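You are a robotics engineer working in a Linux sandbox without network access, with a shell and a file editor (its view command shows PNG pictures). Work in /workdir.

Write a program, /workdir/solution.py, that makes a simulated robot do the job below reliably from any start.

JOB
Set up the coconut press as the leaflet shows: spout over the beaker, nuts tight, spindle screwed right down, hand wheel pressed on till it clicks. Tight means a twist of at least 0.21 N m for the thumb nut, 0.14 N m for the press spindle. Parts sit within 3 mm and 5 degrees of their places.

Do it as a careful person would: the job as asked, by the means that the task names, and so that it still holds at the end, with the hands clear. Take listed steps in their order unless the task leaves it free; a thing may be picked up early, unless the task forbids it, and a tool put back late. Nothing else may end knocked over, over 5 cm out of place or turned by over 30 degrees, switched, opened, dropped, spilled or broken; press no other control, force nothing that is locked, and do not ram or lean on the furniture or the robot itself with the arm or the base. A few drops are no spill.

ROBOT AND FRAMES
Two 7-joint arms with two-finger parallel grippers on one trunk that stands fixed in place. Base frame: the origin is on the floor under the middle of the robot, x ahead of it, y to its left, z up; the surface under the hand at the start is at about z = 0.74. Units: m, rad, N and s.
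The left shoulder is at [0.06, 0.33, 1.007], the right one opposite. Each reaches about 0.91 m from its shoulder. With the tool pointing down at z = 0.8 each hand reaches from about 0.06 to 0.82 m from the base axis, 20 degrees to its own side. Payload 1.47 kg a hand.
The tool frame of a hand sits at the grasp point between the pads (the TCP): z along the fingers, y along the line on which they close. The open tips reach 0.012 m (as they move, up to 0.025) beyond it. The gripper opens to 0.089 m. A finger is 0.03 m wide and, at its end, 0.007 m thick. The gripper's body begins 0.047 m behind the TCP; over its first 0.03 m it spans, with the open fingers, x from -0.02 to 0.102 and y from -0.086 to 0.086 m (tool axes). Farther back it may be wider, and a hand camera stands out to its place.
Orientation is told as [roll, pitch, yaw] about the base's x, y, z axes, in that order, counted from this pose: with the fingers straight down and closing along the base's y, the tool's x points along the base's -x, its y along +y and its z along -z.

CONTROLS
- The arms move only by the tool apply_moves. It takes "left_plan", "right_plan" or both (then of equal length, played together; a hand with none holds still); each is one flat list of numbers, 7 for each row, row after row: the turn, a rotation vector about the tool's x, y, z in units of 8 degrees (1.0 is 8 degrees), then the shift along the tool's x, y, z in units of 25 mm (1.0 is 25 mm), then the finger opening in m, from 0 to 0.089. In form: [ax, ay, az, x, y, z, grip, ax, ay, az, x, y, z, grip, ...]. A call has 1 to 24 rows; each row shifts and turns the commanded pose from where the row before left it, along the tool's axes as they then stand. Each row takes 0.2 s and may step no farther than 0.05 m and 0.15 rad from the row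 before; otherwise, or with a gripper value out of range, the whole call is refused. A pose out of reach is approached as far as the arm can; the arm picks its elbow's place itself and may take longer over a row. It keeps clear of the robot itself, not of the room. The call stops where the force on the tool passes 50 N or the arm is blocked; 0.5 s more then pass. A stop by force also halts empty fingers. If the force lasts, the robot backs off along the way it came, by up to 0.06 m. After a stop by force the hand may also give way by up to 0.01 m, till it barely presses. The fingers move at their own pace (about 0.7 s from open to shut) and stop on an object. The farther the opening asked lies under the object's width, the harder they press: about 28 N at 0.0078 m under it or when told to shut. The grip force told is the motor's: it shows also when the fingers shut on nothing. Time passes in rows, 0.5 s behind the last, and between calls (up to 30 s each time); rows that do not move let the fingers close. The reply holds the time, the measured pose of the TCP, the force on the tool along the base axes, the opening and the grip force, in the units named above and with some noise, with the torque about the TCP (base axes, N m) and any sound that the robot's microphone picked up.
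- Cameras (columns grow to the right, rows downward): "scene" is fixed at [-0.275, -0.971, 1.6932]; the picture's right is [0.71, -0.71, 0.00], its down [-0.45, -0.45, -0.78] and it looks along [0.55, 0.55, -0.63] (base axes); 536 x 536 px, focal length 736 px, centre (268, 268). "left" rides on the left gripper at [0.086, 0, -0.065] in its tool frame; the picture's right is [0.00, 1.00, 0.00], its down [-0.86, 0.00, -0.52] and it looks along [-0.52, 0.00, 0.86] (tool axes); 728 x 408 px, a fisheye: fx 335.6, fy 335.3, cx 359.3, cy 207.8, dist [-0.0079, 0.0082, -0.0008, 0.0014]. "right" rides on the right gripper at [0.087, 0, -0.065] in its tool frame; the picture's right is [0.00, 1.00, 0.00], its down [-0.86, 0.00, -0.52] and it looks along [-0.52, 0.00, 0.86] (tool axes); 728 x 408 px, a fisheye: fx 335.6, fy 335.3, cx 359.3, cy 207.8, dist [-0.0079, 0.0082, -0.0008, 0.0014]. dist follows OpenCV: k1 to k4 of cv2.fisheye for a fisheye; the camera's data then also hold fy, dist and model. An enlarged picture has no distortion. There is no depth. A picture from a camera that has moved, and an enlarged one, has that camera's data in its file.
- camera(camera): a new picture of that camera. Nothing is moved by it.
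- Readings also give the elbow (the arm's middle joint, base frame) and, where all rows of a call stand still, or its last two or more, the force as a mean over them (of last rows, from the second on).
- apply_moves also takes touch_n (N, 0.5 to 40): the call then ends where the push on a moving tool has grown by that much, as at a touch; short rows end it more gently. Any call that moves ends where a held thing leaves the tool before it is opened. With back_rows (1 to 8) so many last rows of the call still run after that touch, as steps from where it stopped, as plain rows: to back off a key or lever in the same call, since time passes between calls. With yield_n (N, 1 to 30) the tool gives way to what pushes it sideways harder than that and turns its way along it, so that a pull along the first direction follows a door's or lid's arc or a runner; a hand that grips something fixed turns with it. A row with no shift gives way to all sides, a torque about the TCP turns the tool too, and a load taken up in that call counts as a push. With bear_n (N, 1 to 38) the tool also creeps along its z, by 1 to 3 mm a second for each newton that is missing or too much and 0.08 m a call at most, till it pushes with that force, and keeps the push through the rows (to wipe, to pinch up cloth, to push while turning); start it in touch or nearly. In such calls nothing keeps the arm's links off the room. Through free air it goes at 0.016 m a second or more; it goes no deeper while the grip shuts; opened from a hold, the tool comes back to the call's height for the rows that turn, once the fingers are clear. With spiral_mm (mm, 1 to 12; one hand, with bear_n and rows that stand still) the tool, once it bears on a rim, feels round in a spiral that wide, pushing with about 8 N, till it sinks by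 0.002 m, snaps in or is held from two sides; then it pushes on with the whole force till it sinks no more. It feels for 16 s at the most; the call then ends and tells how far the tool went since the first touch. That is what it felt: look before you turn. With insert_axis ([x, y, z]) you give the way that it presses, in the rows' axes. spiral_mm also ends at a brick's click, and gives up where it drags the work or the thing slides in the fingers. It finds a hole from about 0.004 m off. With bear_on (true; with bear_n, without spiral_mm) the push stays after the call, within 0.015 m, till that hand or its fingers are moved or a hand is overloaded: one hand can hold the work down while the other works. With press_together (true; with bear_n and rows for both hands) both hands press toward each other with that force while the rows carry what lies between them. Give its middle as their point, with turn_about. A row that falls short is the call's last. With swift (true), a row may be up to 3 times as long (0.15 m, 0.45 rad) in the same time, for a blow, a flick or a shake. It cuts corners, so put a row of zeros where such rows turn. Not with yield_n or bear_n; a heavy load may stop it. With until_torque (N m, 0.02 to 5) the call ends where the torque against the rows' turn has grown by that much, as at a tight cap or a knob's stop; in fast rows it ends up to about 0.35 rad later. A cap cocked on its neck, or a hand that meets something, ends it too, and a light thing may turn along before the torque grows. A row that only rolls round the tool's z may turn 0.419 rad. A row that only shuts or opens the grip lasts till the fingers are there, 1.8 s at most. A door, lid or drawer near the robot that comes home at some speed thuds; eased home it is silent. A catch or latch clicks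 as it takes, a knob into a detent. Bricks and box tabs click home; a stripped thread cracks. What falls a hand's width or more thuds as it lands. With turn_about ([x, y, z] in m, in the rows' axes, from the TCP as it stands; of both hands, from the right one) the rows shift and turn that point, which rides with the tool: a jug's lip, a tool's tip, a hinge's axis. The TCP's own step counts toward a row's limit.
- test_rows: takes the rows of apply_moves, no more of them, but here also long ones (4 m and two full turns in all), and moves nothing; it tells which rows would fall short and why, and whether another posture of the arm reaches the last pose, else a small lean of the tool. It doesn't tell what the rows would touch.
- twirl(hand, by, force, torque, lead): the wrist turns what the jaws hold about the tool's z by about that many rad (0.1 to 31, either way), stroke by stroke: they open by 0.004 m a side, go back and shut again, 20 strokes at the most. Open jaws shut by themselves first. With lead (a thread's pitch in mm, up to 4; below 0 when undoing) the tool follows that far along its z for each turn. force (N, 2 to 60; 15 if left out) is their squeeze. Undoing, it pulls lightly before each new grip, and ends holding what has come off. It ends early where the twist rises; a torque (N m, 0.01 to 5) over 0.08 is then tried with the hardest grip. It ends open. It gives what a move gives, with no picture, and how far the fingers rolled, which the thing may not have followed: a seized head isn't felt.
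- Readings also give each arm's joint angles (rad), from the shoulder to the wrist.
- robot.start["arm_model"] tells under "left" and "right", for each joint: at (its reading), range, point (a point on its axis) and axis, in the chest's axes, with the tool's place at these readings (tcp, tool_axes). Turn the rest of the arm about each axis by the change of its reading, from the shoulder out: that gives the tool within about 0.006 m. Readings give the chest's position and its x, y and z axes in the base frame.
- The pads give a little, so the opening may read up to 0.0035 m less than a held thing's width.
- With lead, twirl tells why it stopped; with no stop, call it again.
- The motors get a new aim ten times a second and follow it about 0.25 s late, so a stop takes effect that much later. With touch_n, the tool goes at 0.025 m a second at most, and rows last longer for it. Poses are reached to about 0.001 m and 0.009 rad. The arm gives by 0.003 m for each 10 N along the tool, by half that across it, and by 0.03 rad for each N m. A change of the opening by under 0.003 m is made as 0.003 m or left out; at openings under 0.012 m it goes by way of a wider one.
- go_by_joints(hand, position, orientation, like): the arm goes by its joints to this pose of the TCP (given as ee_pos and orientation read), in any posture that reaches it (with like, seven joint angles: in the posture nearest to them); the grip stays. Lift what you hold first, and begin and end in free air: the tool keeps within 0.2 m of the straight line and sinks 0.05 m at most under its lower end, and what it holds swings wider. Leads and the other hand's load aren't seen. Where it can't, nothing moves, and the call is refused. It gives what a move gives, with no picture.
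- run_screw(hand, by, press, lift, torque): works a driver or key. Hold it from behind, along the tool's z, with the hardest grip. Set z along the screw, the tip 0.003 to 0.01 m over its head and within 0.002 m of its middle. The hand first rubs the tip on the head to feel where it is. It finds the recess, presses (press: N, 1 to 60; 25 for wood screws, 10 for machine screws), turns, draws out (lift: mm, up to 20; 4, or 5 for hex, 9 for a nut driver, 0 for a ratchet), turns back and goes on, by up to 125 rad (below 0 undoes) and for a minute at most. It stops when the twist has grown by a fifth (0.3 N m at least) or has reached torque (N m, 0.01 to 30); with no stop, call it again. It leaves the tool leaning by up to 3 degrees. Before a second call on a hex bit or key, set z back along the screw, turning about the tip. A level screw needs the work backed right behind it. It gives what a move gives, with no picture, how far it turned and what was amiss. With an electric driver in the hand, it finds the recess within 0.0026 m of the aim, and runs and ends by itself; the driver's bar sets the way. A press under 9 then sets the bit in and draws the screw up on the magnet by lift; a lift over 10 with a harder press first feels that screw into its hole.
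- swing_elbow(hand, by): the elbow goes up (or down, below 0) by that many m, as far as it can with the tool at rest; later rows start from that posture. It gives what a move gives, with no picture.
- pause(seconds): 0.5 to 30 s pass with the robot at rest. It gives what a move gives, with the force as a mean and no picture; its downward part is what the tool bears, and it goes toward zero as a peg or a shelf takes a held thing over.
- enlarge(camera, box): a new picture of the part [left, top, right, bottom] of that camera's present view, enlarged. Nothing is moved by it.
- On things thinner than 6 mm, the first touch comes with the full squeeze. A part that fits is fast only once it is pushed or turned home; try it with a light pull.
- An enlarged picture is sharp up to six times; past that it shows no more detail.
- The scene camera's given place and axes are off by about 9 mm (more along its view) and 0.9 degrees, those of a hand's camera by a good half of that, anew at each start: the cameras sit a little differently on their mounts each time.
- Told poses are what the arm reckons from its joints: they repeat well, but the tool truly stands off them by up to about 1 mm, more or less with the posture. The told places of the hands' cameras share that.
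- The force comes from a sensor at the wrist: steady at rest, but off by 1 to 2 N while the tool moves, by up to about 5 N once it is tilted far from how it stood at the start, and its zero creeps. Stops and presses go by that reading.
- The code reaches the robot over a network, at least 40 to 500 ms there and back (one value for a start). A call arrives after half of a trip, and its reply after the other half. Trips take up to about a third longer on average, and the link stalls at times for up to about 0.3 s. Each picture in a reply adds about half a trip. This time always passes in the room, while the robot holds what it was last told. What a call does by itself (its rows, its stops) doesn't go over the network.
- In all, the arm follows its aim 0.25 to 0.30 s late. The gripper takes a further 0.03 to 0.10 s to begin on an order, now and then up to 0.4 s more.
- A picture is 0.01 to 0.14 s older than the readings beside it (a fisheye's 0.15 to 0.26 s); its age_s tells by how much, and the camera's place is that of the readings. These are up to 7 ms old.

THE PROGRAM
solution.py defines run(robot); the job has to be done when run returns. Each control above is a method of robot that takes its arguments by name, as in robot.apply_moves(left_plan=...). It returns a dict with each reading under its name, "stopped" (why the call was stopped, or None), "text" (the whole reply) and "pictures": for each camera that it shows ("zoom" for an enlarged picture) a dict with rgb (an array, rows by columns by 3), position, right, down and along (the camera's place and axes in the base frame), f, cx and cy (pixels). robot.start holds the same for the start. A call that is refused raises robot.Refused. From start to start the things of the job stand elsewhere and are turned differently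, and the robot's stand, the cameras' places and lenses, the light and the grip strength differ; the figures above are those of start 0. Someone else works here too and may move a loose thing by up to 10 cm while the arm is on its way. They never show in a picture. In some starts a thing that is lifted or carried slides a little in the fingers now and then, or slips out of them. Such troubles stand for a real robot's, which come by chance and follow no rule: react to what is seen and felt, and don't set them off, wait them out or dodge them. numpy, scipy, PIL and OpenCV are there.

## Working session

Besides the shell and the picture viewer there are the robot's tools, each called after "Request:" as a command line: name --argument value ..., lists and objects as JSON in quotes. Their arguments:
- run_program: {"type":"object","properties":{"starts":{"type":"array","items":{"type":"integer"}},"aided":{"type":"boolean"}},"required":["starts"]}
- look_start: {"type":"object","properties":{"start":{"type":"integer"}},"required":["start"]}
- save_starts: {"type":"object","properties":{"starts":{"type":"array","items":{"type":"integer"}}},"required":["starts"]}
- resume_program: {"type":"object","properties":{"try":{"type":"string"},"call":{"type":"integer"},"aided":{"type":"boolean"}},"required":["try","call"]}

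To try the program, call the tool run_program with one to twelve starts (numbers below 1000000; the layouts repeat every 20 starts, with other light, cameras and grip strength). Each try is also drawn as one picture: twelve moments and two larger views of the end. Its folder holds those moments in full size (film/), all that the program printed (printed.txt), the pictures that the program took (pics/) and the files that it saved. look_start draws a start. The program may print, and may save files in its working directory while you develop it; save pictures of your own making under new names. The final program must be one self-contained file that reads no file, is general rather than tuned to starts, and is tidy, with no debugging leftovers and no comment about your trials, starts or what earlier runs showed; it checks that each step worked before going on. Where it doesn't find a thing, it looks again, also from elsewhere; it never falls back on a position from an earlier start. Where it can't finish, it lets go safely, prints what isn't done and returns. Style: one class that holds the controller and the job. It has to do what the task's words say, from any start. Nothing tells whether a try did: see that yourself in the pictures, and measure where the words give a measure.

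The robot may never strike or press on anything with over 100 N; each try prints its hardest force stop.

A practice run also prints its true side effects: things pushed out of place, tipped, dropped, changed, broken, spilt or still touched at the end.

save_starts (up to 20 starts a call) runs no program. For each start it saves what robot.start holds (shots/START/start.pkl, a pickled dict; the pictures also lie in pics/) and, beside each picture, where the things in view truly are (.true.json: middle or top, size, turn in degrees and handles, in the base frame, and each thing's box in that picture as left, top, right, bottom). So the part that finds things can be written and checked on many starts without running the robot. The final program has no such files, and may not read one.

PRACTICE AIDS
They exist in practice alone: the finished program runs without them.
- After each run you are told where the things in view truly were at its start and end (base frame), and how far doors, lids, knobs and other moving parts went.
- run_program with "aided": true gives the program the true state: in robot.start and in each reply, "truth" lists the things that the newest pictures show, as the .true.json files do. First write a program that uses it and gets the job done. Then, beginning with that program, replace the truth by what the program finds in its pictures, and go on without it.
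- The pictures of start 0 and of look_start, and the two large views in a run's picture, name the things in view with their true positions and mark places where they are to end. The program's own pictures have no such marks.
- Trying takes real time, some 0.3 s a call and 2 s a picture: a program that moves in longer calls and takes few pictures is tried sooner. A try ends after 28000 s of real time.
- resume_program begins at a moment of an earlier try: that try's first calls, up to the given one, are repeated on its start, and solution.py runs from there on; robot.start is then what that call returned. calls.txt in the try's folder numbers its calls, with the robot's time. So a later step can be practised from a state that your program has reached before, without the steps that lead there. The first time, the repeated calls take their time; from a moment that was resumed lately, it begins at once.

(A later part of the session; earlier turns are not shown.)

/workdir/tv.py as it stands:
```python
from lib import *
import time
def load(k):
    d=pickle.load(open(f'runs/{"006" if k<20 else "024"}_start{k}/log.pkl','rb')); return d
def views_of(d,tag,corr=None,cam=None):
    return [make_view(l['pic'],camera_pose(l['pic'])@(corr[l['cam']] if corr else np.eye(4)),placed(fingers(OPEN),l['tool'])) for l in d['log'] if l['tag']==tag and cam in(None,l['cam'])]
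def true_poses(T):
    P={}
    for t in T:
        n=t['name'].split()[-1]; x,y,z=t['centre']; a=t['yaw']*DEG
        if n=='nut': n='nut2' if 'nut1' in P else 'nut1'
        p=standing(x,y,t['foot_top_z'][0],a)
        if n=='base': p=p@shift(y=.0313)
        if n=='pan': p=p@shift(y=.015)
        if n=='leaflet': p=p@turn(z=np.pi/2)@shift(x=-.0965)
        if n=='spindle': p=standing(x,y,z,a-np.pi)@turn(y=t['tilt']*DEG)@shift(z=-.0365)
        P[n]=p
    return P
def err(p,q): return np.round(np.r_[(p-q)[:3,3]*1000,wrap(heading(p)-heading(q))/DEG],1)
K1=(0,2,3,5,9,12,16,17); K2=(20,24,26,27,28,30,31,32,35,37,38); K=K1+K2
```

```bash
cd /workdir && ls && wc -l src/*.py dev_log.py lib.py tp.py && cat lib.py && cat src/a_geom.py
```

```text
corr.pkl
dev0.py
dev_collect.py
dev_log.py
dev_t.py
dev_x1.py
dev_x2.py
dimfit.py
dims.py
lib.py
m.png
m2.png
mont.py
mount.pkl
mount2.pkl
o0
o1
pics
runs
short.sh
shots
sift.py
solution.py
src
src_ctx2
start0
t.py
t2.py
t3.py
tp.py
tr.py
tv.py
tv1.py
tv2.py
tv3.py
tv4.py
tv5.py
tv6.py
  215 src/a_geom.py
  114 src/b_shapes.py
  438 src/c_vision.py
  136 src/d_arm.py
  124 src/e_motion.py
  151 src/f_seeing.py
   72 src/g_plan.py
  257 src/h_job.py
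   61 dev_log.py
   14 lib.py
   26 tp.py
 1608 total
import glob,pickle
for _f in sorted(glob.glob('/workdir/src/*.py')): exec(compile(open(_f).read(),_f,'exec'))
np.set_printoptions(precision=4,suppress=True,linewidth=160)
def overlay(view,items,size=None,spacing=1.5*MM):
    im=view.rgb.copy()
    for shape,pose in items:
        p,t=visible_outline(view,shape,pose,spacing)
        for u,v in project(view,apply(pose,p)): cv2.circle(im,(int(u*16),int(v*16)),20,(0,255,0),-1,cv2.LINE_AA,4)
    return im if size is None else cv2.resize(im,(size,size*im.shape[0]//im.shape[1]),interpolation=cv2.INTER_AREA)
def sheet(ims,n,name='/workdir/m.png'):
    h=max(i.shape[0] for i in ims); w=max(i.shape[1] for i in ims)
    ims=[np.pad(i,((0,h-i.shape[0]),(0,w-i.shape[1]),(0,0))) for i in ims]
    while len(ims)%n: ims.append(ims[0]*0)
    cv2.imwrite(name,np.vstack([np.hstack(ims[i:i+n]) for i in range(0,len(ims),n)])[:,:,::-1])
"""Sets up the coconut press: beaker, pan, basket, cake, plate, bar, nuts, spindle, wheel.

Every part is described by a few tubes and boxes. The same description is used to find the part
in the hand cameras (by its edges), to measure it in the fingers, and to keep the hands off it.
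Poses are 4 x 4 matrices in metres; the shapes are written down in millimetres.
"""
import itertools
from types import SimpleNamespace

import cv2
import numpy as np
from scipy import ndimage
from scipy.optimize import least_squares
from scipy.spatial.transform import Rotation

MM = 0.001
DEG = np.pi / 180
TABLE_Z = 0.74


# ---------------------------------------------------------------------------------- poses

def shift(x=0.0, y=0.0, z=0.0):
    pose = np.eye(4)
    pose[:3, 3] = x, y, z
    return pose


def turn(x=0.0, y=0.0, z=0.0):
    pose = np.eye(4)
    pose[:3, :3] = cv2.Rodrigues(np.array([x, y, z], float))[0]
    return pose


def nudge(step):
    """The pose that a step (three shifts, three turns) stands for."""
    return shift(*step[:3]) @ turn(*step[3:])


def inverse(pose):
    return np.linalg.inv(pose)


def apply(pose, points):
    return np.asarray(points) @ pose[:3, :3].T + pose[:3, 3]


def rotation_vector(pose):
    return Rotation.from_matrix(pose[:3, :3]).as_rotvec()


def heading(pose):
    return np.arctan2(pose[1, 0], pose[0, 0])


def lean(pose):
    """The angle between a pose's z axis and the plumb line."""
    return np.arccos(min(1.0, abs(pose[2, 2])))


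def wrap(angle):
    return (angle + np.pi) % (2 * np.pi) - np.pi


def apart(a, b):
    """The level distance between two poses."""
    return np.linalg.norm(a[:2, 3] - b[:2, 3])


def standing(x, y, z=TABLE_Z, yaw=0.0):
    return shift(x, y, z) @ turn(z=yaw)


def pointing_down(x, y, z, yaw):
    """A tool pose with the fingers down and the camera on the side that yaw points to."""
    return standing(x, y, z, yaw) @ turn(x=np.pi)


def raised(pose, by):
    return shift(z=by) @ pose


def at_height(pose, z):
    return raised(pose, z - pose[2, 3])


# --------------------------------------------------------------------------------- solids

def tube(radius, low, high, bore=0.0, bevel=0.0, x=0.0, y=0.0, drawn=True):
    return SimpleNamespace(round=True, frame=shift(x * MM, y * MM, (low + high) / 2 * MM),
                           half=np.array([radius, radius, (high - low) / 2]) * MM,
                           bore=bore * MM, bevel=bevel * MM, drawn=drawn)


def box(xs, ys, zs, yaw=0.0, drawn=True):
    spans = np.array([xs, ys, zs], float) * MM
    return SimpleNamespace(round=False, frame=turn(z=yaw * DEG) @ shift(*spans.mean(1)),
                           half=np.abs(spans[:, 1] - spans[:, 0]) / 2, drawn=drawn)


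def rod(start, end, radius):
    """A tube between two points."""
    length = np.linalg.norm(end - start)
    x, y, z = (end - start) / length
    return placed([tube(radius, 0, length / MM)],
                  standing(*start, np.arctan2(y, x)) @ turn(y=np.arccos(z)))


def placed(shape, pose):
    return [SimpleNamespace(**{**vars(solid), "frame": pose @ solid.frame}) for solid in shape]


def distance_to(shape, points):
    """How far each point is from the nearest solid; below zero inside one."""
    nearest = np.full(len(points), np.inf)
    for solid in shape:
        local = (points - solid.frame[:3, 3]) @ solid.frame[:3, :3]
        if solid.round:
            radius = np.hypot(local[:, 0], local[:, 1])
            across = radius - solid.half[0]
            if solid.bore:
                across = np.maximum(across, solid.bore - radius)
            beyond = np.c_[across, np.abs(local[:, 2]) - solid.half[2]]
        else:
            beyond = np.abs(local) - solid.half
        outside = np.linalg.norm(np.maximum(beyond, 0), axis=1)
        nearest = np.minimum(nearest, outside + np.minimum(beyond.max(1), 0))
    return nearest


def lowest(shape):
    return min(solid.frame[2, 3] - np.abs(solid.frame[2, :3]) @ solid.half for solid in shape)


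def hidden_by(shape, points, eye):
    """Which points have a solid between them and the eye."""
    hidden = np.zeros(len(points), bool)
    for solid in shape:
        start = (points - solid.frame[:3, 3]) @ solid.frame[:3, :3]
        ray = (eye - points) @ solid.frame[:3, :3] + 1e-9

        def through_cylinder(radius):
            a, b = (ray[:, :2] ** 2).sum(1), (ray[:, :2] * start[:, :2]).sum(1)
            root = np.sqrt(np.maximum(b * b - a * ((start[:, :2] ** 2).sum(1) - radius ** 2), 0))
            return (-b - root) / a, (-b + root) / a

        half = solid.half - [0, 0, solid.bevel] if solid.round else solid.half
        ends = np.stack([(-half - start) / ray, (half - start) / ray])
        enter, leave = np.maximum(ends.min(0).max(1), 0), np.minimum(ends.max(0).min(1), 1)
        hollow = 0
        if solid.round:
            near, far = through_cylinder(half[0])
            enter, leave = np.maximum(enter, near), np.minimum(leave, far)
            near, far = through_cylinder(solid.bore)
            hollow = np.maximum(np.minimum(leave, far) - np.maximum(enter, near), 0)
        hidden |= (leave - enter - hollow) * np.linalg.norm(ray, axis=1) > 0.3 * MM
    return hidden


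def outline(shape, eye, spacing):
    """Points and directions along the edges and silhouettes of solids, as seen from the eye."""
    points, tangents = [np.zeros((0, 3))], [np.zeros((0, 3))]

    def line(frame, a, b):
        length = np.linalg.norm(b - a)
        count = int(length / spacing + 0.3)
        if count:
            points.append(apply(frame, a + np.outer((np.arange(count) + 0.5) / count, b - a)))
            tangents.append(np.tile(frame[:3, :3] @ (b - a) / length, (count, 1)))

    def circle(frame, radius, z):
        angle = np.linspace(0, 2 * np.pi, max(12, int(2 * np.pi * radius / spacing)), False)
        cos, sin = np.cos(angle), np.sin(angle)
        points.append(apply(frame, np.c_[radius * cos, radius * sin, np.full_like(cos, z)]))
        tangents.append(np.c_[-sin, cos, 0 * cos] @ frame[:3, :3].T)

    for solid in shape:
        if solid.round:
            radius, _, top = solid.half
            for side in (-1, 1):
                circle(solid.frame, radius, side * (top - solid.bevel))
                if solid.bevel:
                    circle(solid.frame, radius - solid.bevel, side * top)
                if solid.bore:
                    circle(solid.frame, solid.bore, side * top)
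            x, y, _ = apply(inverse(solid.frame), eye)
            if np.hypot(x, y) > radius:
                for side in (-1, 1):
                    angle = np.arctan2(y, x) + side * np.arccos(radius / np.hypot(x, y))
                    end = np.array([radius * np.cos(angle), radius * np.sin(angle),
                                    top - solid.bevel])
                    line(solid.frame, end * [1, 1, -1], end)
        else:
            for axis, a, b in itertools.product(range(3), (-1, 1), (-1, 1)):
                line(solid.frame, np.roll([-1, a, b], axis) * solid.half,
                     np.roll([1, a, b], axis) * solid.half)
    return np.vstack(points), np.vstack(tangents)



def edge_points(shape, spacing=6 * MM):
    return outline(shape, np.zeros(3), spacing)[0]


def clearance(shape, others, enough=0.03):
    """The least distance between two sets of solids, counted up to enough."""
    def near(some, rest):
        gaps = distance_to(rest, np.reshape([solid.frame[:3, 3] for solid in some], (-1, 3)))
        return [solid for solid, gap in zip(some, gaps)
                if gap < enough + np.linalg.norm(solid.half)]

    others = near(others, shape)
    shape = near(shape, others)
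    return min(distance_to(a, edge_points(b)).min(initial=enough)
               for a, b in ((shape, others), (others, shape)))
```

```bash
cd /workdir && cat src/b_shapes.py src/d_arm.py
```

```text
# ------------------------------------------------------------------------ the press's parts
# The base's frame lies on the table under the press's axis: x runs through the posts and the
# beaker's ring is on -y. Every other part has its frame in the middle of its underside.

POST_X, RING_Y = 82, -94
FOOT = [box((-99, 99), (-126.7, 61), (0, 14))]
RING = [tube(28.7, 14, 19.2, bore=25.4, y=RING_Y)]
PLATFORM = [tube(63.3, 58.5, 66), tube(24, 14, 58.5, drawn=False),
            *[box((57, 63.3), (-7, 7), (66, 73), yaw) for yaw in (45, 135, 225, 315)]]
POSTS = [tube(7.8, 12, 162, bevel=1.7, x=x) for x in (-POST_X, POST_X)]
STUDS = [tube(3.85, 161, 196, bevel=0.8, x=x) for x in (-POST_X, POST_X)]
BUSH = [tube(13.5, 16, 21, bore=7.65)]
SHAPES = {
    "base": PLATFORM + FOOT + RING + POSTS + STUDS,
    "leaflet": placed([box((0, 3), (-210, 210), (0, 306))], turn(y=30 * DEG)),
    "beaker": [tube(24.6, 0, 41.2, bore=21.7), tube(21.7, 0, 3, drawn=False)],
    "pan": [tube(56, 0, 26, bore=52.7), tube(52.7, 0, 4, drawn=False),
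            box((-11.8, -9.3), (-84, -55), (0, 16)), box((9.3, 11.8), (-84, -55), (0, 16)),
            box((-9.3, 9.3), (-84, -55), (0, 4), drawn=False),
            *[box((44, 53), (-4, 4), (4, 14), yaw, drawn=False) for yaw in (45, 135, 225, 315)]],
    "basket": [tube(42.6, 0, 62, bore=39.9)],
    "dish": [box((-60, 60), (-60, 60), (0, 10))],
    "cake": [tube(27.4, 0, 48, bevel=2.6)],
    "plate": [tube(38.8, 1.5, 7), tube(12, 4, 38, bevel=2)],
    "bar": BUSH + [box((-100, 100), (-15.8, 15.8), (0, 16)),
                   *[tube(4.9, 0, 16, x=x) for x in (-POST_X, POST_X)]],
    "nut": [tube(14.4, 4, 16, bore=4.3), tube(9, 0, 4, bore=4.3, drawn=False)],
    "holder": [tube(13.4, 5, 30.2, bore=8.1), box((-28, 28), (-28, 28), (0, 5))],
    "spindle": [tube(13.5, 42, 60, bevel=1.5), tube(4.8, 59, 73, bevel=1),
                tube(5.5, 0, 43, bevel=1), *[tube(7, z, z + 1.2) for z in np.arange(3.9, 41, 4)]],
    "wheel": [tube(27.7, 17.5, 30), tube(11, 0, 17.5)],
}


def tip_reach(gap):
    """How far the finger tips stand beyond the tool point; their linkage swings on an arc."""
    return np.sqrt(0.055 ** 2 - (gap / 2 - 0.009) ** 2) - 0.030


def fingers(gap):
    """The four solids of the pads and the four of their linkage, in the tool frame."""
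    pad, tip = gap / 2 / MM, tip_reach(gap) / MM
    return [box((-width, width), (side * pad, side * (pad + thick)), (tip - end, tip - start))
            for width, thick, start, end in
            ((15, 7, 0, 20), (15, 13, 20, 38), (15, 24, 38, 50), (16, 42, 50, 95))
            for side in (-1, 1)]


GRIPPER = [box((-20, 20), (-45, 45), (-77, -47)), box((-38, 38), (-55, 55), (-150, -77)),
           box((68, 118), (-18, 18), (-105, -55)), box((38, 105), (-9, 9), (-150, -95)),
           tube(50, -300, -150)]


def grasps(height, width, opening, squeeze, release=None, pitches=(0, 12, -12, 20, -20),
           frames=(np.eye(4),), cost=0.0):
    """Ways to hold a part, with the finger tips down to a height on a frame's z axis."""
    return [SimpleNamespace(
        pose=frame @ pointing_down(0, 0, height * MM, 0) @ turn(y=pitch * DEG)
        @ shift(x=pitch / 3 * MM, z=-tip_reach(width * MM)),
        width=width * MM, opening=opening * MM, squeeze=squeeze * MM,
        release=(release or opening) * MM, cost=cost + abs(pitch - pitches[0]) / 20)
        for pitch in pitches for frame in frames]


def part(parent, seat, free, ways, spins=24, thread=None):
    """Where a part goes in its parent, how far above that it is free, and how it is held."""
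    return SimpleNamespace(
        parent=parent, seat=shift(*np.multiply(seat, MM)), free=free * MM, grasps=ways,
        spins=[turn(z=2 * np.pi * index / spins) for index in range(spins)], thread=thread)


def thread(pitch, travel, torque, ways):
    return SimpleNamespace(pitch=pitch * MM, travel=travel * MM, torque=torque, grasps=ways)


def on_wall(radius, yaws):
    return [turn(z=yaw * DEG) @ standing(0, radius * MM, 0, flip)
            for yaw in yaws for flip in (0, np.pi)]


def beside_head(tilt, yaw):
    return shift(z=51 * MM) @ turn(y=-tilt * DEG) @ turn(z=yaw * DEG)


NUT_GRASPS = grasps(5, 29.6, 50, 0, 40)
HEAD_GRASPS = grasps(44, 26.6, 45, 0, 40)
SPINDLE_GRASPS = [*grasps(-9.5, 26.6, 42, 0, pitches=(26, 0, -20), frames=[beside_head(81, 180)]),
                  *HEAD_GRASPS[:1],
                  *grasps(7.8, 18, 32, 0, pitches=(0,), cost=3,
                          frames=[beside_head(90, 90), beside_head(90, -90)])]
PARTS = {
    "beaker": part("base", (0, RING_Y, 14), 15, grasps(16, 49.6, 72, 45, 62)),
    "pan": part("base", (0, 0, 66), 18,
                grasps(8, 4.4, 25, 0, 18, frames=on_wall(54.3, (0, 90, -90))), spins=1),
    "basket": part("pan", (0, 0, 4), 30, grasps(37, 5.6, 25, 0, frames=on_wall(41, (0,)))),
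    "cake": part("basket", (0, 0, 0), 72, grasps(37, 50, 75, 47.5, 58.5, pitches=(0,))),
    "plate": part("basket", (0, 0, 48), 24, grasps(18, 23.3, 50, 0, 35)),
    "bar": part("base", (0, 0, 162), 44, grasps(4.5, 31.8, 55, 0), spins=2),
    **{name: part("base", (x, 0, 185.3), 20, NUT_GRASPS,
                  thread=thread(1.25, 7.3, 0.21, NUT_GRASPS))
       for name, x in (("first nut", POST_X), ("second nut", -POST_X))},
    "spindle": part("bar", (0, 0, 14.5), 17, SPINDLE_GRASPS,
                    thread=thread(4, 20.2, 0.14, HEAD_GRASPS)),
    "wheel": part("bar", (0, 0, 54.5), 22, grasps(17, 55.1, 75, 0)),
}


def kind(name):
    return name.split()[-1]


def shape_of(name):
    return SHAPES[kind(name)]

# -------------------------------------------------------------------------------- the arms

HANDS = {"left": 1, "right": -1}
OPEN = 0.089
TRAVEL_Z, REST_Z = 1.04, 1.07
ELBOW_UP = np.array([0, 0, 0, 1.6, 0, 1.3, 0])
POSE_SCATTER = np.diag([0.35 * MM] * 3 + [0.003] * 3) ** 2


def tool_pose(state, hand):
    pose = shift(*state[f"{hand}_ee_pos"])
    pose[:3, :3] = Rotation.from_euler("xyz", state[f"{hand}_orientation"]).as_matrix()
    return pose @ turn(y=np.pi)


def describe_arm(start, hand):
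    model, picture, aim = start["arm_model"][hand], start["pictures"][hand], tool_pose(start, hand)
    chest, tool = np.array(start["chest position"]), shift(*model["tcp"])
    tool[:3, :3] = np.transpose(model["tool_axes"])
    return SimpleNamespace(
        side=HANDS[hand], chest=chest, shoulder=chest + model["point"][0], tool=tool,
        points=np.array(model["point"]), axes=np.array(model["axis"]),
        joints=np.array(model["at"]), limits=np.array(model["range"]),
        lens=make_view(picture, None), mount=inverse(aim) @ camera_pose(picture),
        correction=np.eye(4), aim=aim, doubt=POSE_SCATTER, grip=OPEN)


def forward(arm, joints):
    """The tool pose and each joint's point and axis."""
    pose, points, axes = shift(*arm.chest), [], []
    for point, axis, angle in zip(arm.points, arm.axes, joints - arm.joints):
        points.append(apply(pose, point))
        axes.append(pose[:3, :3] @ axis)
        link = turn(*axis * angle)
        link[:3, 3] = point - link[:3, :3] @ point
        pose = pose @ link
    return pose @ arm.tool, np.array(points), np.array(axes)


def bearing(arm, point):
    return np.arctan2(point[1] - arm.shoulder[1], point[0] - arm.shoulder[0])


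def split_pose(arm, pose):
    """A tool pose as position, tilt from plumb and roll against the arm's own direction."""
    axis = np.cross([0, 0, -1], pose[:3, 2])
    tilt = axis * lean(pose) / (np.linalg.norm(axis) + 1e-12)
    roll = wrap(heading(turn(*-tilt) @ pose) - bearing(arm, pose[:3, 3]))
    return np.array([*pose[:3, 3], *tilt[:2], roll])


def join_pose(arm, x, y, z, tilt_x, tilt_y, roll):
    upright = pointing_down(0, 0, 0, roll + bearing(arm, (x, y)))
    return shift(x, y, z) @ turn(tilt_x, tilt_y) @ upright


def rest_pose(arm):
    return join_pose(arm, 0.36, 0.52 * arm.side, REST_Z, 0, 0, 0)


def solve_arm(arm, pose):
    """Elbow-up joint angles and joint points for a tool pose; None where it is out of reach."""
    joints = ELBOW_UP.copy()
    joints[0] = -arm.side * bearing(arm, pose[:3, 3])
    joints[6] = arm.side * split_pose(arm, pose)[5]
    for _ in range(25):
        tool, points, axes = forward(arm, joints)
        error = np.r_[pose[:3, 3] - tool[:3, 3], rotation_vector(pose @ inverse(tool))]
        if np.linalg.norm(error) < 0.5 * MM:
            return joints, points
        jacobian = np.c_[np.cross(axes, tool[:3, 3] - points), axes].T * [1, 1, 0, 1, 1, 1, 1]
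        step = jacobian.T @ np.linalg.solve(jacobian @ jacobian.T + 1e-5 * np.eye(6), error)
        joints = joints + step / max(1, np.abs(step).max() / 0.5)
    return None


def joint_room(arm, joints):
    """How far a posture is from the joints' ends, a straight elbow and a straight wrist."""
    ends = np.minimum(joints - arm.limits[:, 0], arm.limits[:, 1] - joints)
    return min(ends[:6].min() - 0.1, ends[6] - 0.4, joints[3] - 0.7, joints[5] - 0.4)


def within_reach(arm, pose, spare=0.0):
    """The pose, drawn toward the shoulder as far as is needed to reach it with ease."""
    wrist = apply(pose, [0, 0, -0.247]) - arm.shoulder
    away = np.linalg.norm(wrist[:2])
    excess = max(0, away + spare - 0.076 - np.sqrt(0.636 ** 2 - wrist[2] ** 2))
    return shift(*-wrist[:2] / away * excess) @ pose


def backed_off(arm, pose):
    return within_reach(arm, pose @ shift(z=-0.075))


def column(arm, pose, top=TRAVEL_Z):
    """Poses from a pose up to a height, as plumb as the arm's reach allows."""
    heights = np.linspace(pose[2, 3], top, int(np.ceil(max(0, top - pose[2, 3]) / 0.045)) + 1)
    return [pose, *[within_reach(arm, at_height(pose, z)) for z in heights[1:]]]


def lookout(arm, place, yaw, aside=0.02):
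    """A pose high up, from which the hand's camera sees a place from one side."""
    return within_reach(arm, pointing_down(*place[:2, 3], TRAVEL_Z, yaw) @ shift(x=aside), 0.02)


def straight_path(arm, start, end, step):
    """Poses from start to end, one a row, rolling the way that the wrist's range allows."""
    a, b = split_pose(arm, start), split_pose(arm, end)
    swing = np.linalg.norm((b - a)[3:5]) + abs(
        b[5] - a[5] + wrap(bearing(arm, b) - bearing(arm, a)))
    count = int(np.ceil(max(1, np.linalg.norm((b - a)[:3]) / step, swing / 0.13)))
    while True:
        path = [join_pose(arm, *values) for values in np.linspace(a, b, count + 1)]
        if all(np.linalg.norm(rotation_vector(inverse(p) @ q)) < 0.14
               for p, q in zip(path, path[1:])):
            return path[1:]
        count += 1



def strain(arm, tool, gap, solids, load=()):
    """How awkward a tool pose is; infinite where it is out of reach or hits something."""
    solved = tool[2, 2] < -0.5 and arm.side * tool[1, 3] > -0.3 and solve_arm(arm, tool)
    if not solved or joint_room(arm, solved[0]) < 0:
        return np.inf
    joints, points = solved
    pads, body = placed(fingers(gap)[:4], tool), placed(fingers(gap)[4:] + GRIPPER, tool)
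    close = clearance(pads + placed(load, tool), solids, 0.012)
    if close < MM or lowest(pads) < TABLE_Z + MM or lowest(body) < TABLE_Z + 0.01:
        return np.inf
    wide = clearance(body + rod(points[3], points[5], 55), solids)
    if wide < 4 * MM:
        return np.inf
    return (np.exp(-joint_room(arm, joints) / 0.15) + np.exp(-close / (4 * MM))
            + 3 * np.exp(-wide / 0.01) + 0.02 * joints[6] ** 2 + max(0, -arm.side * tool[1, 3]))
```

```bash
cd /workdir && cat src/e_motion.py src/f_seeing.py
```

```text
# --------------------------------------------------------------------------------- the job

SURVEY_LINES = (0.5, 0.4, 0.58)
TOUCH = 4
SEATED = 2.5 * MM
SEARCH = [0j, *[radius * MM * np.exp(2j * np.pi * index / count)
                for radius, count in ((1.1, 6), (2.2, 10)) for index in range(count)]]
RELAY_COST = 2.5
ATTEMPTS = 7


class Trouble(Exception):
    """A step could not be done."""


class CoconutPress:
    """The controller and the job. One hand works at a time while the other waits at its side."""

    def __init__(self, robot):
        self.robot = robot
        self.state = robot.start
        self.arms = {hand: describe_arm(robot.start, hand) for hand in HANDS}
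        self.hand = "left"
        self.load = None
        self.poses = {}
        self.fitted = []
        self.table = None

    # ------------------------------------------------------------------------- moving

    @property
    def arm(self):
        return self.arms[self.hand]

    @property
    def tool(self):
        return tool_pose(self.state, self.hand)

    def reading(self, what):
        return np.array(self.state[f"{self.hand}_{what}"])

    def solids(self, *without):
        return [solid for name, pose in self.poses.items() if name not in without
                for solid in placed(shape_of(name), pose)]

    def carried(self, tool):
        return placed(shape_of(self.load.name), tool @ self.load.hold) if self.load else []

    def track_aim(self, aim=None):
        """Keeps a Kalman estimate of the commanded pose, from which the next rows count."""
        arm, tool = self.arm, self.tool
        if aim is None or np.linalg.norm((tool - aim)[:3, 3]) > 5 * MM:
            arm.aim, arm.doubt = tool, 4 * POSE_SCATTER
            return
        carry = np.eye(6)
        carry[:3, 3:] = np.cross((aim - arm.aim)[:3, 3], np.eye(3))
        doubt = carry @ arm.doubt @ carry.T + 0.02 * POSE_SCATTER
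        gain = doubt @ inverse(doubt + POSE_SCATTER)
        step = gain @ np.r_[(tool - aim)[:3, 3], rotation_vector(tool @ inverse(aim))]
        arm.aim = shift(*aim[:3, 3]) @ nudge(step) @ shift(*-aim[:3, 3]) @ aim
        arm.doubt = doubt - gain @ doubt

    def follow(self, path, **options):
        """Moves through the poses of a path; tells whether it got to the end unstopped."""
        for first in range(0, len(path), 24):
            poses, plan = path[first:first + 24], []
            for before, after in zip([self.arm.aim, *poses], poses):
                step = inverse(before) @ after
                plan += [*rotation_vector(step) / (8 * DEG), *step[:3, 3] / 0.025, self.arm.grip]
            options[f"{self.hand}_plan"] = np.round(plan, 6).tolist()
            self.state = self.robot.apply_moves(**options)
            self.track_aim(None if self.state["stopped"] else poses[-1])
            if self.state["stopped"]:
                return False
        return True

    def move(self, *waypoints, step=0.03, **options):
        path = [pose for start, end in zip([self.arm.aim, *waypoints], waypoints)
                for pose in straight_path(self.arm, start, end, step)]
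        return self.follow(path + path[-1:], **options)

    def go(self, *waypoints, step=0.025):
        """A move through free air, which has to arrive."""
        if not self.move(*waypoints, step=step):
            raise Trouble(self.state["stopped"])
        if np.linalg.norm((self.tool - waypoints[-1])[:3, 3]) > 0.01:
            raise Trouble("the arm fell short of its aim")

    def travel(self, goal):
        """Goes up, across at the lowest height that is clear of everything, and down."""
        solids, hand = self.solids(), fingers(self.arm.grip) + GRIPPER
        for top in (0, 0.93, TRAVEL_Z, TRAVEL_Z + 0.05, TRAVEL_Z + 0.1):
            up, down = column(self.arm, self.arm.aim, top), column(self.arm, goal, top)[::-1]
            if all(clearance(placed(hand, pose) + self.carried(pose), solids) > 0.018
                   for pose in straight_path(self.arm, up[-1], down[0], 0.02)):
                break
        if len(up) > 1:
            self.go(*up[1:])
        self.go(down[0], step=0.035)
        self.go(*down)

        self.arm.grip = opening
        self.follow([self.arm.aim])

    def use(self, hand):
        if hand != self.hand:
            self.rest()
            self.hand = hand

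    def rest(self):
        self.travel(rest_pose(self.arm))
        self.straighten()

    def straighten(self):
        """Brings the arm to its own side, with the elbow up and the wrist in mid range."""
        rest = rest_pose(self.arm)
        angles = Rotation.from_matrix((rest @ turn(y=np.pi))[:3, :3]).as_euler("xyz")
        self.state = self.robot.go_by_joints(
            hand=self.hand, position=rest[:3, 3].tolist(), orientation=angles.tolist(),
            like=solve_arm(self.arm, rest)[0].tolist())
        self.track_aim()

    # ------------------------------------------------------------------------- seeing

    def look(self, solids=None):
        """A view from the working hand's camera: all of it, or enlarged on some solids."""
        arm = self.arm
        self.state = self.robot.pause(seconds=0.5)
        if solids is None:
            picture = self.robot.camera(camera=self.hand)["pictures"][self.hand]
        else:
            arm.lens.pose = self.tool @ arm.mount @ arm.correction
            size = np.array(arm.lens.rgb.shape[1::-1])
            pixels = project(arm.lens, edge_points(solids)).clip(0, size)
            side = int(np.clip(np.ptp(pixels, axis=0).max() + 80, 180, size[1]))
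            corner = np.clip((pixels.min(0) + pixels.max(0) - side) / 2, 0, size - side).astype(int)
            frame = np.r_[corner, corner + side].tolist()
            picture = self.robot.enlarge(camera=self.hand, box=frame)["pictures"]["zoom"]
        return make_view(picture, camera_pose(picture) @ arm.correction,
                         placed(fingers(self.reading("finger_gap")), self.tool))

    def look_from(self, pose, solids=None):
        self.travel(pose)
        if self.arm.grip != OPEN:
            self.set_grip(OPEN)
        return self.look(solids)

    def survey(self, x):
        """For each hand, views of its half of the table from a line across it."""
        views = {}
        for hand in sorted(HANDS, key=lambda other: other != self.hand):
            self.use(hand)
            side = self.arm.side
            views[hand] = [self.look_from(pointing_down(x, side * y, 1.06, side * 90 * DEG))
                           for y in (0.54, 0.33, 0.12)]
        return views

    def calibrate_camera(self):
        """Measures how the working hand's camera sits on its mount; returns the change."""
        for rolls in ((150, 80, -80, -150), (-125, -45, 45, 125), (160, 100, 0, -100, -160)):
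            base = self.poses["base"]
            foot, shape = base @ FOOT[0].frame, placed(SHAPES["base"], base)
            yaws = bearing(self.arm, foot[:3, 3]) + np.multiply(rolls, self.arm.side * DEG)
            views = [self.look_from(lookout(self.arm, foot, yaw, 0.05), shape) for yaw in yaws]
            change, base, score = calibrate(views, base)
            if score > 0.54:
                self.arm.correction = self.arm.correction @ change
                self.poses["base"] = base
                return change
        raise Trouble("the base doesn't look as it should from all sides")

    def take_stock(self, x):
        """Finds everything on the table."""
        self.poses = {}
        survey = self.survey(x)
        views = [view for hand in survey for view in survey[hand]]
        base, score = find_base(views)
        if score < 0.2:
            raise Trouble("the base was not found")
        self.poses["base"] = base
        for hand in reversed(survey):
            self.use(hand)
            change = self.calibrate_camera()
            for view in survey[hand]:
                view.pose = view.pose @ change
        self.poses["leaflet"] = find_leaflet(views)
        for name in ("bar", "pan", "basket", "plate", "wheel", "beaker", "cake", "first nut",
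                     "second nut", "holder"):
            if not self.find(name, views) and name in PARTS:
                raise Trouble(f"the {name} was not found")
        under = at_height(self.poses["cake"], TABLE_Z)
        self.poses["dish"] = best_nearby(
            showing(behind(views, self.solids()), under), SHAPES["dish"],
            [under @ turn(z=yaw * DEG) for yaw in YAWS["dish"]], 6 * MM, 3 * MM)
        self.table = cv2.convexHull(np.float32([pose[:2, 3] for pose in self.poses.values()]))
        self.poses["spindle"] = lying(glittering_spots(behind(views, self.solids()), 1)[0])

    def find(self, name, views):
        """Seeks a loose thing in wide views, notes its pose and tells whether it is there."""
        views = behind(views, self.solids(name))
        if name == "spindle":
            return any(self.inspect_spindle(spot) for spot in glittering_spots(views, 2))
        pose, score = find_standing(views, kind(name))
        if score > 0.36:
            self.poses[name] = pose
        return score > 0.36

    def inspect_spindle(self, spot):
        """Looks closely from two sides at a place where the spindle may lie."""
        shape = placed(SHAPES["spindle"], lying(spot))
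        views = [self.look_from(lookout(self.arm, spot, heading(spot) + yaw * DEG), shape)
                 for yaw in (125, 235)]
        pose, score = find_spindle(behind(views, self.solids("spindle")))
        if score > least_score("spindle"):
            self.poses["spindle"] = pose
        return score > least_score("spindle")

    def find_again(self, name):
        """Seeks a loose part around where it was last, then all over the table."""
        last, views = self.poses[name], []
        if self.arm.side * last[1, 3] < -0.1:
            self.use("left" if last[1, 3] > 0 else "right")
        for yaw in heading(self.arm.aim) + np.array([0, 120, -120]) * DEG:
            views.append(self.look_from(lookout(self.arm, last, yaw)))
            if self.find(name, views):
                return
        for x in SURVEY_LINES[:2]:
            if self.find(name, sum(self.survey(x).values(), [])):
                return
        raise Trouble(f"the {name} was not found")

    def measure(self, name, view, span=4 * MM, spread=LEVEL):
        """Corrects the pose of a thing that should be about where it is known to be."""
        views = behind([view], self.solids(name) + self.carried(self.tool))
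        shape, known = shape_of(name), self.poses[name]
        fits = [settle(views, shape, guess, spread, 2 * MM)
                for guess in (known, best_nearby(views, shape, [known], span, MM))]
        pose, score = max(fits, key=lambda fit: fit[1])
        if score < least_score(name):
            raise Trouble(f"the {name} is not where it was")
        self.poses[name] = pose
        return score

    def look_at(self, name):
        return self.look(placed(shape_of(name), self.poses[name]))

    def measure_hold(self, view):
        load = self.load
        hold, score = settle_in_hand(behind([view], self.solids())[0], shape_of(load.name),
                                     self.tool, load.hold)
        if score < least_score(load.name):
            raise Trouble(f"the {load.name} doesn't sit in the fingers as it should")
        load.hold = hold
        return score

    def seat(self, name):
        return self.poses[PARTS[name].parent] @ PARTS[name].seat

    def is_seated(self, name, sunk=0.0):
        """Looks whether a part sits level in its place, sunk by so much along its thread."""
        part, view = PARTS[name], self.look_at(name)
        seat, views = raised(self.seat(name), -sunk), behind([view], self.solids(name))
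        guess = best_nearby(views, shape_of(name), [seat], 4 * MM, MM)
        pose, score = settle(views, shape_of(name), guess, LEVEL, 2 * MM)
        free, free_score = settle(views, shape_of(name), pose, (3, 3, 3, 3, 3, 3))
        askew = lean(free) > 2.5 * DEG or abs((free - seat)[2, 3]) > 2.5 * MM
        if askew and free_score > 1.15 * score:
            self.poses[name] = free
            return False
        self.poses[name] = pose
        turned = len(part.spins) == 1 and abs(heading(inverse(seat) @ pose)) > 3 * DEG
        return score > least_score(name) and apart(pose, seat) < 2.5 * MM and not turned
```

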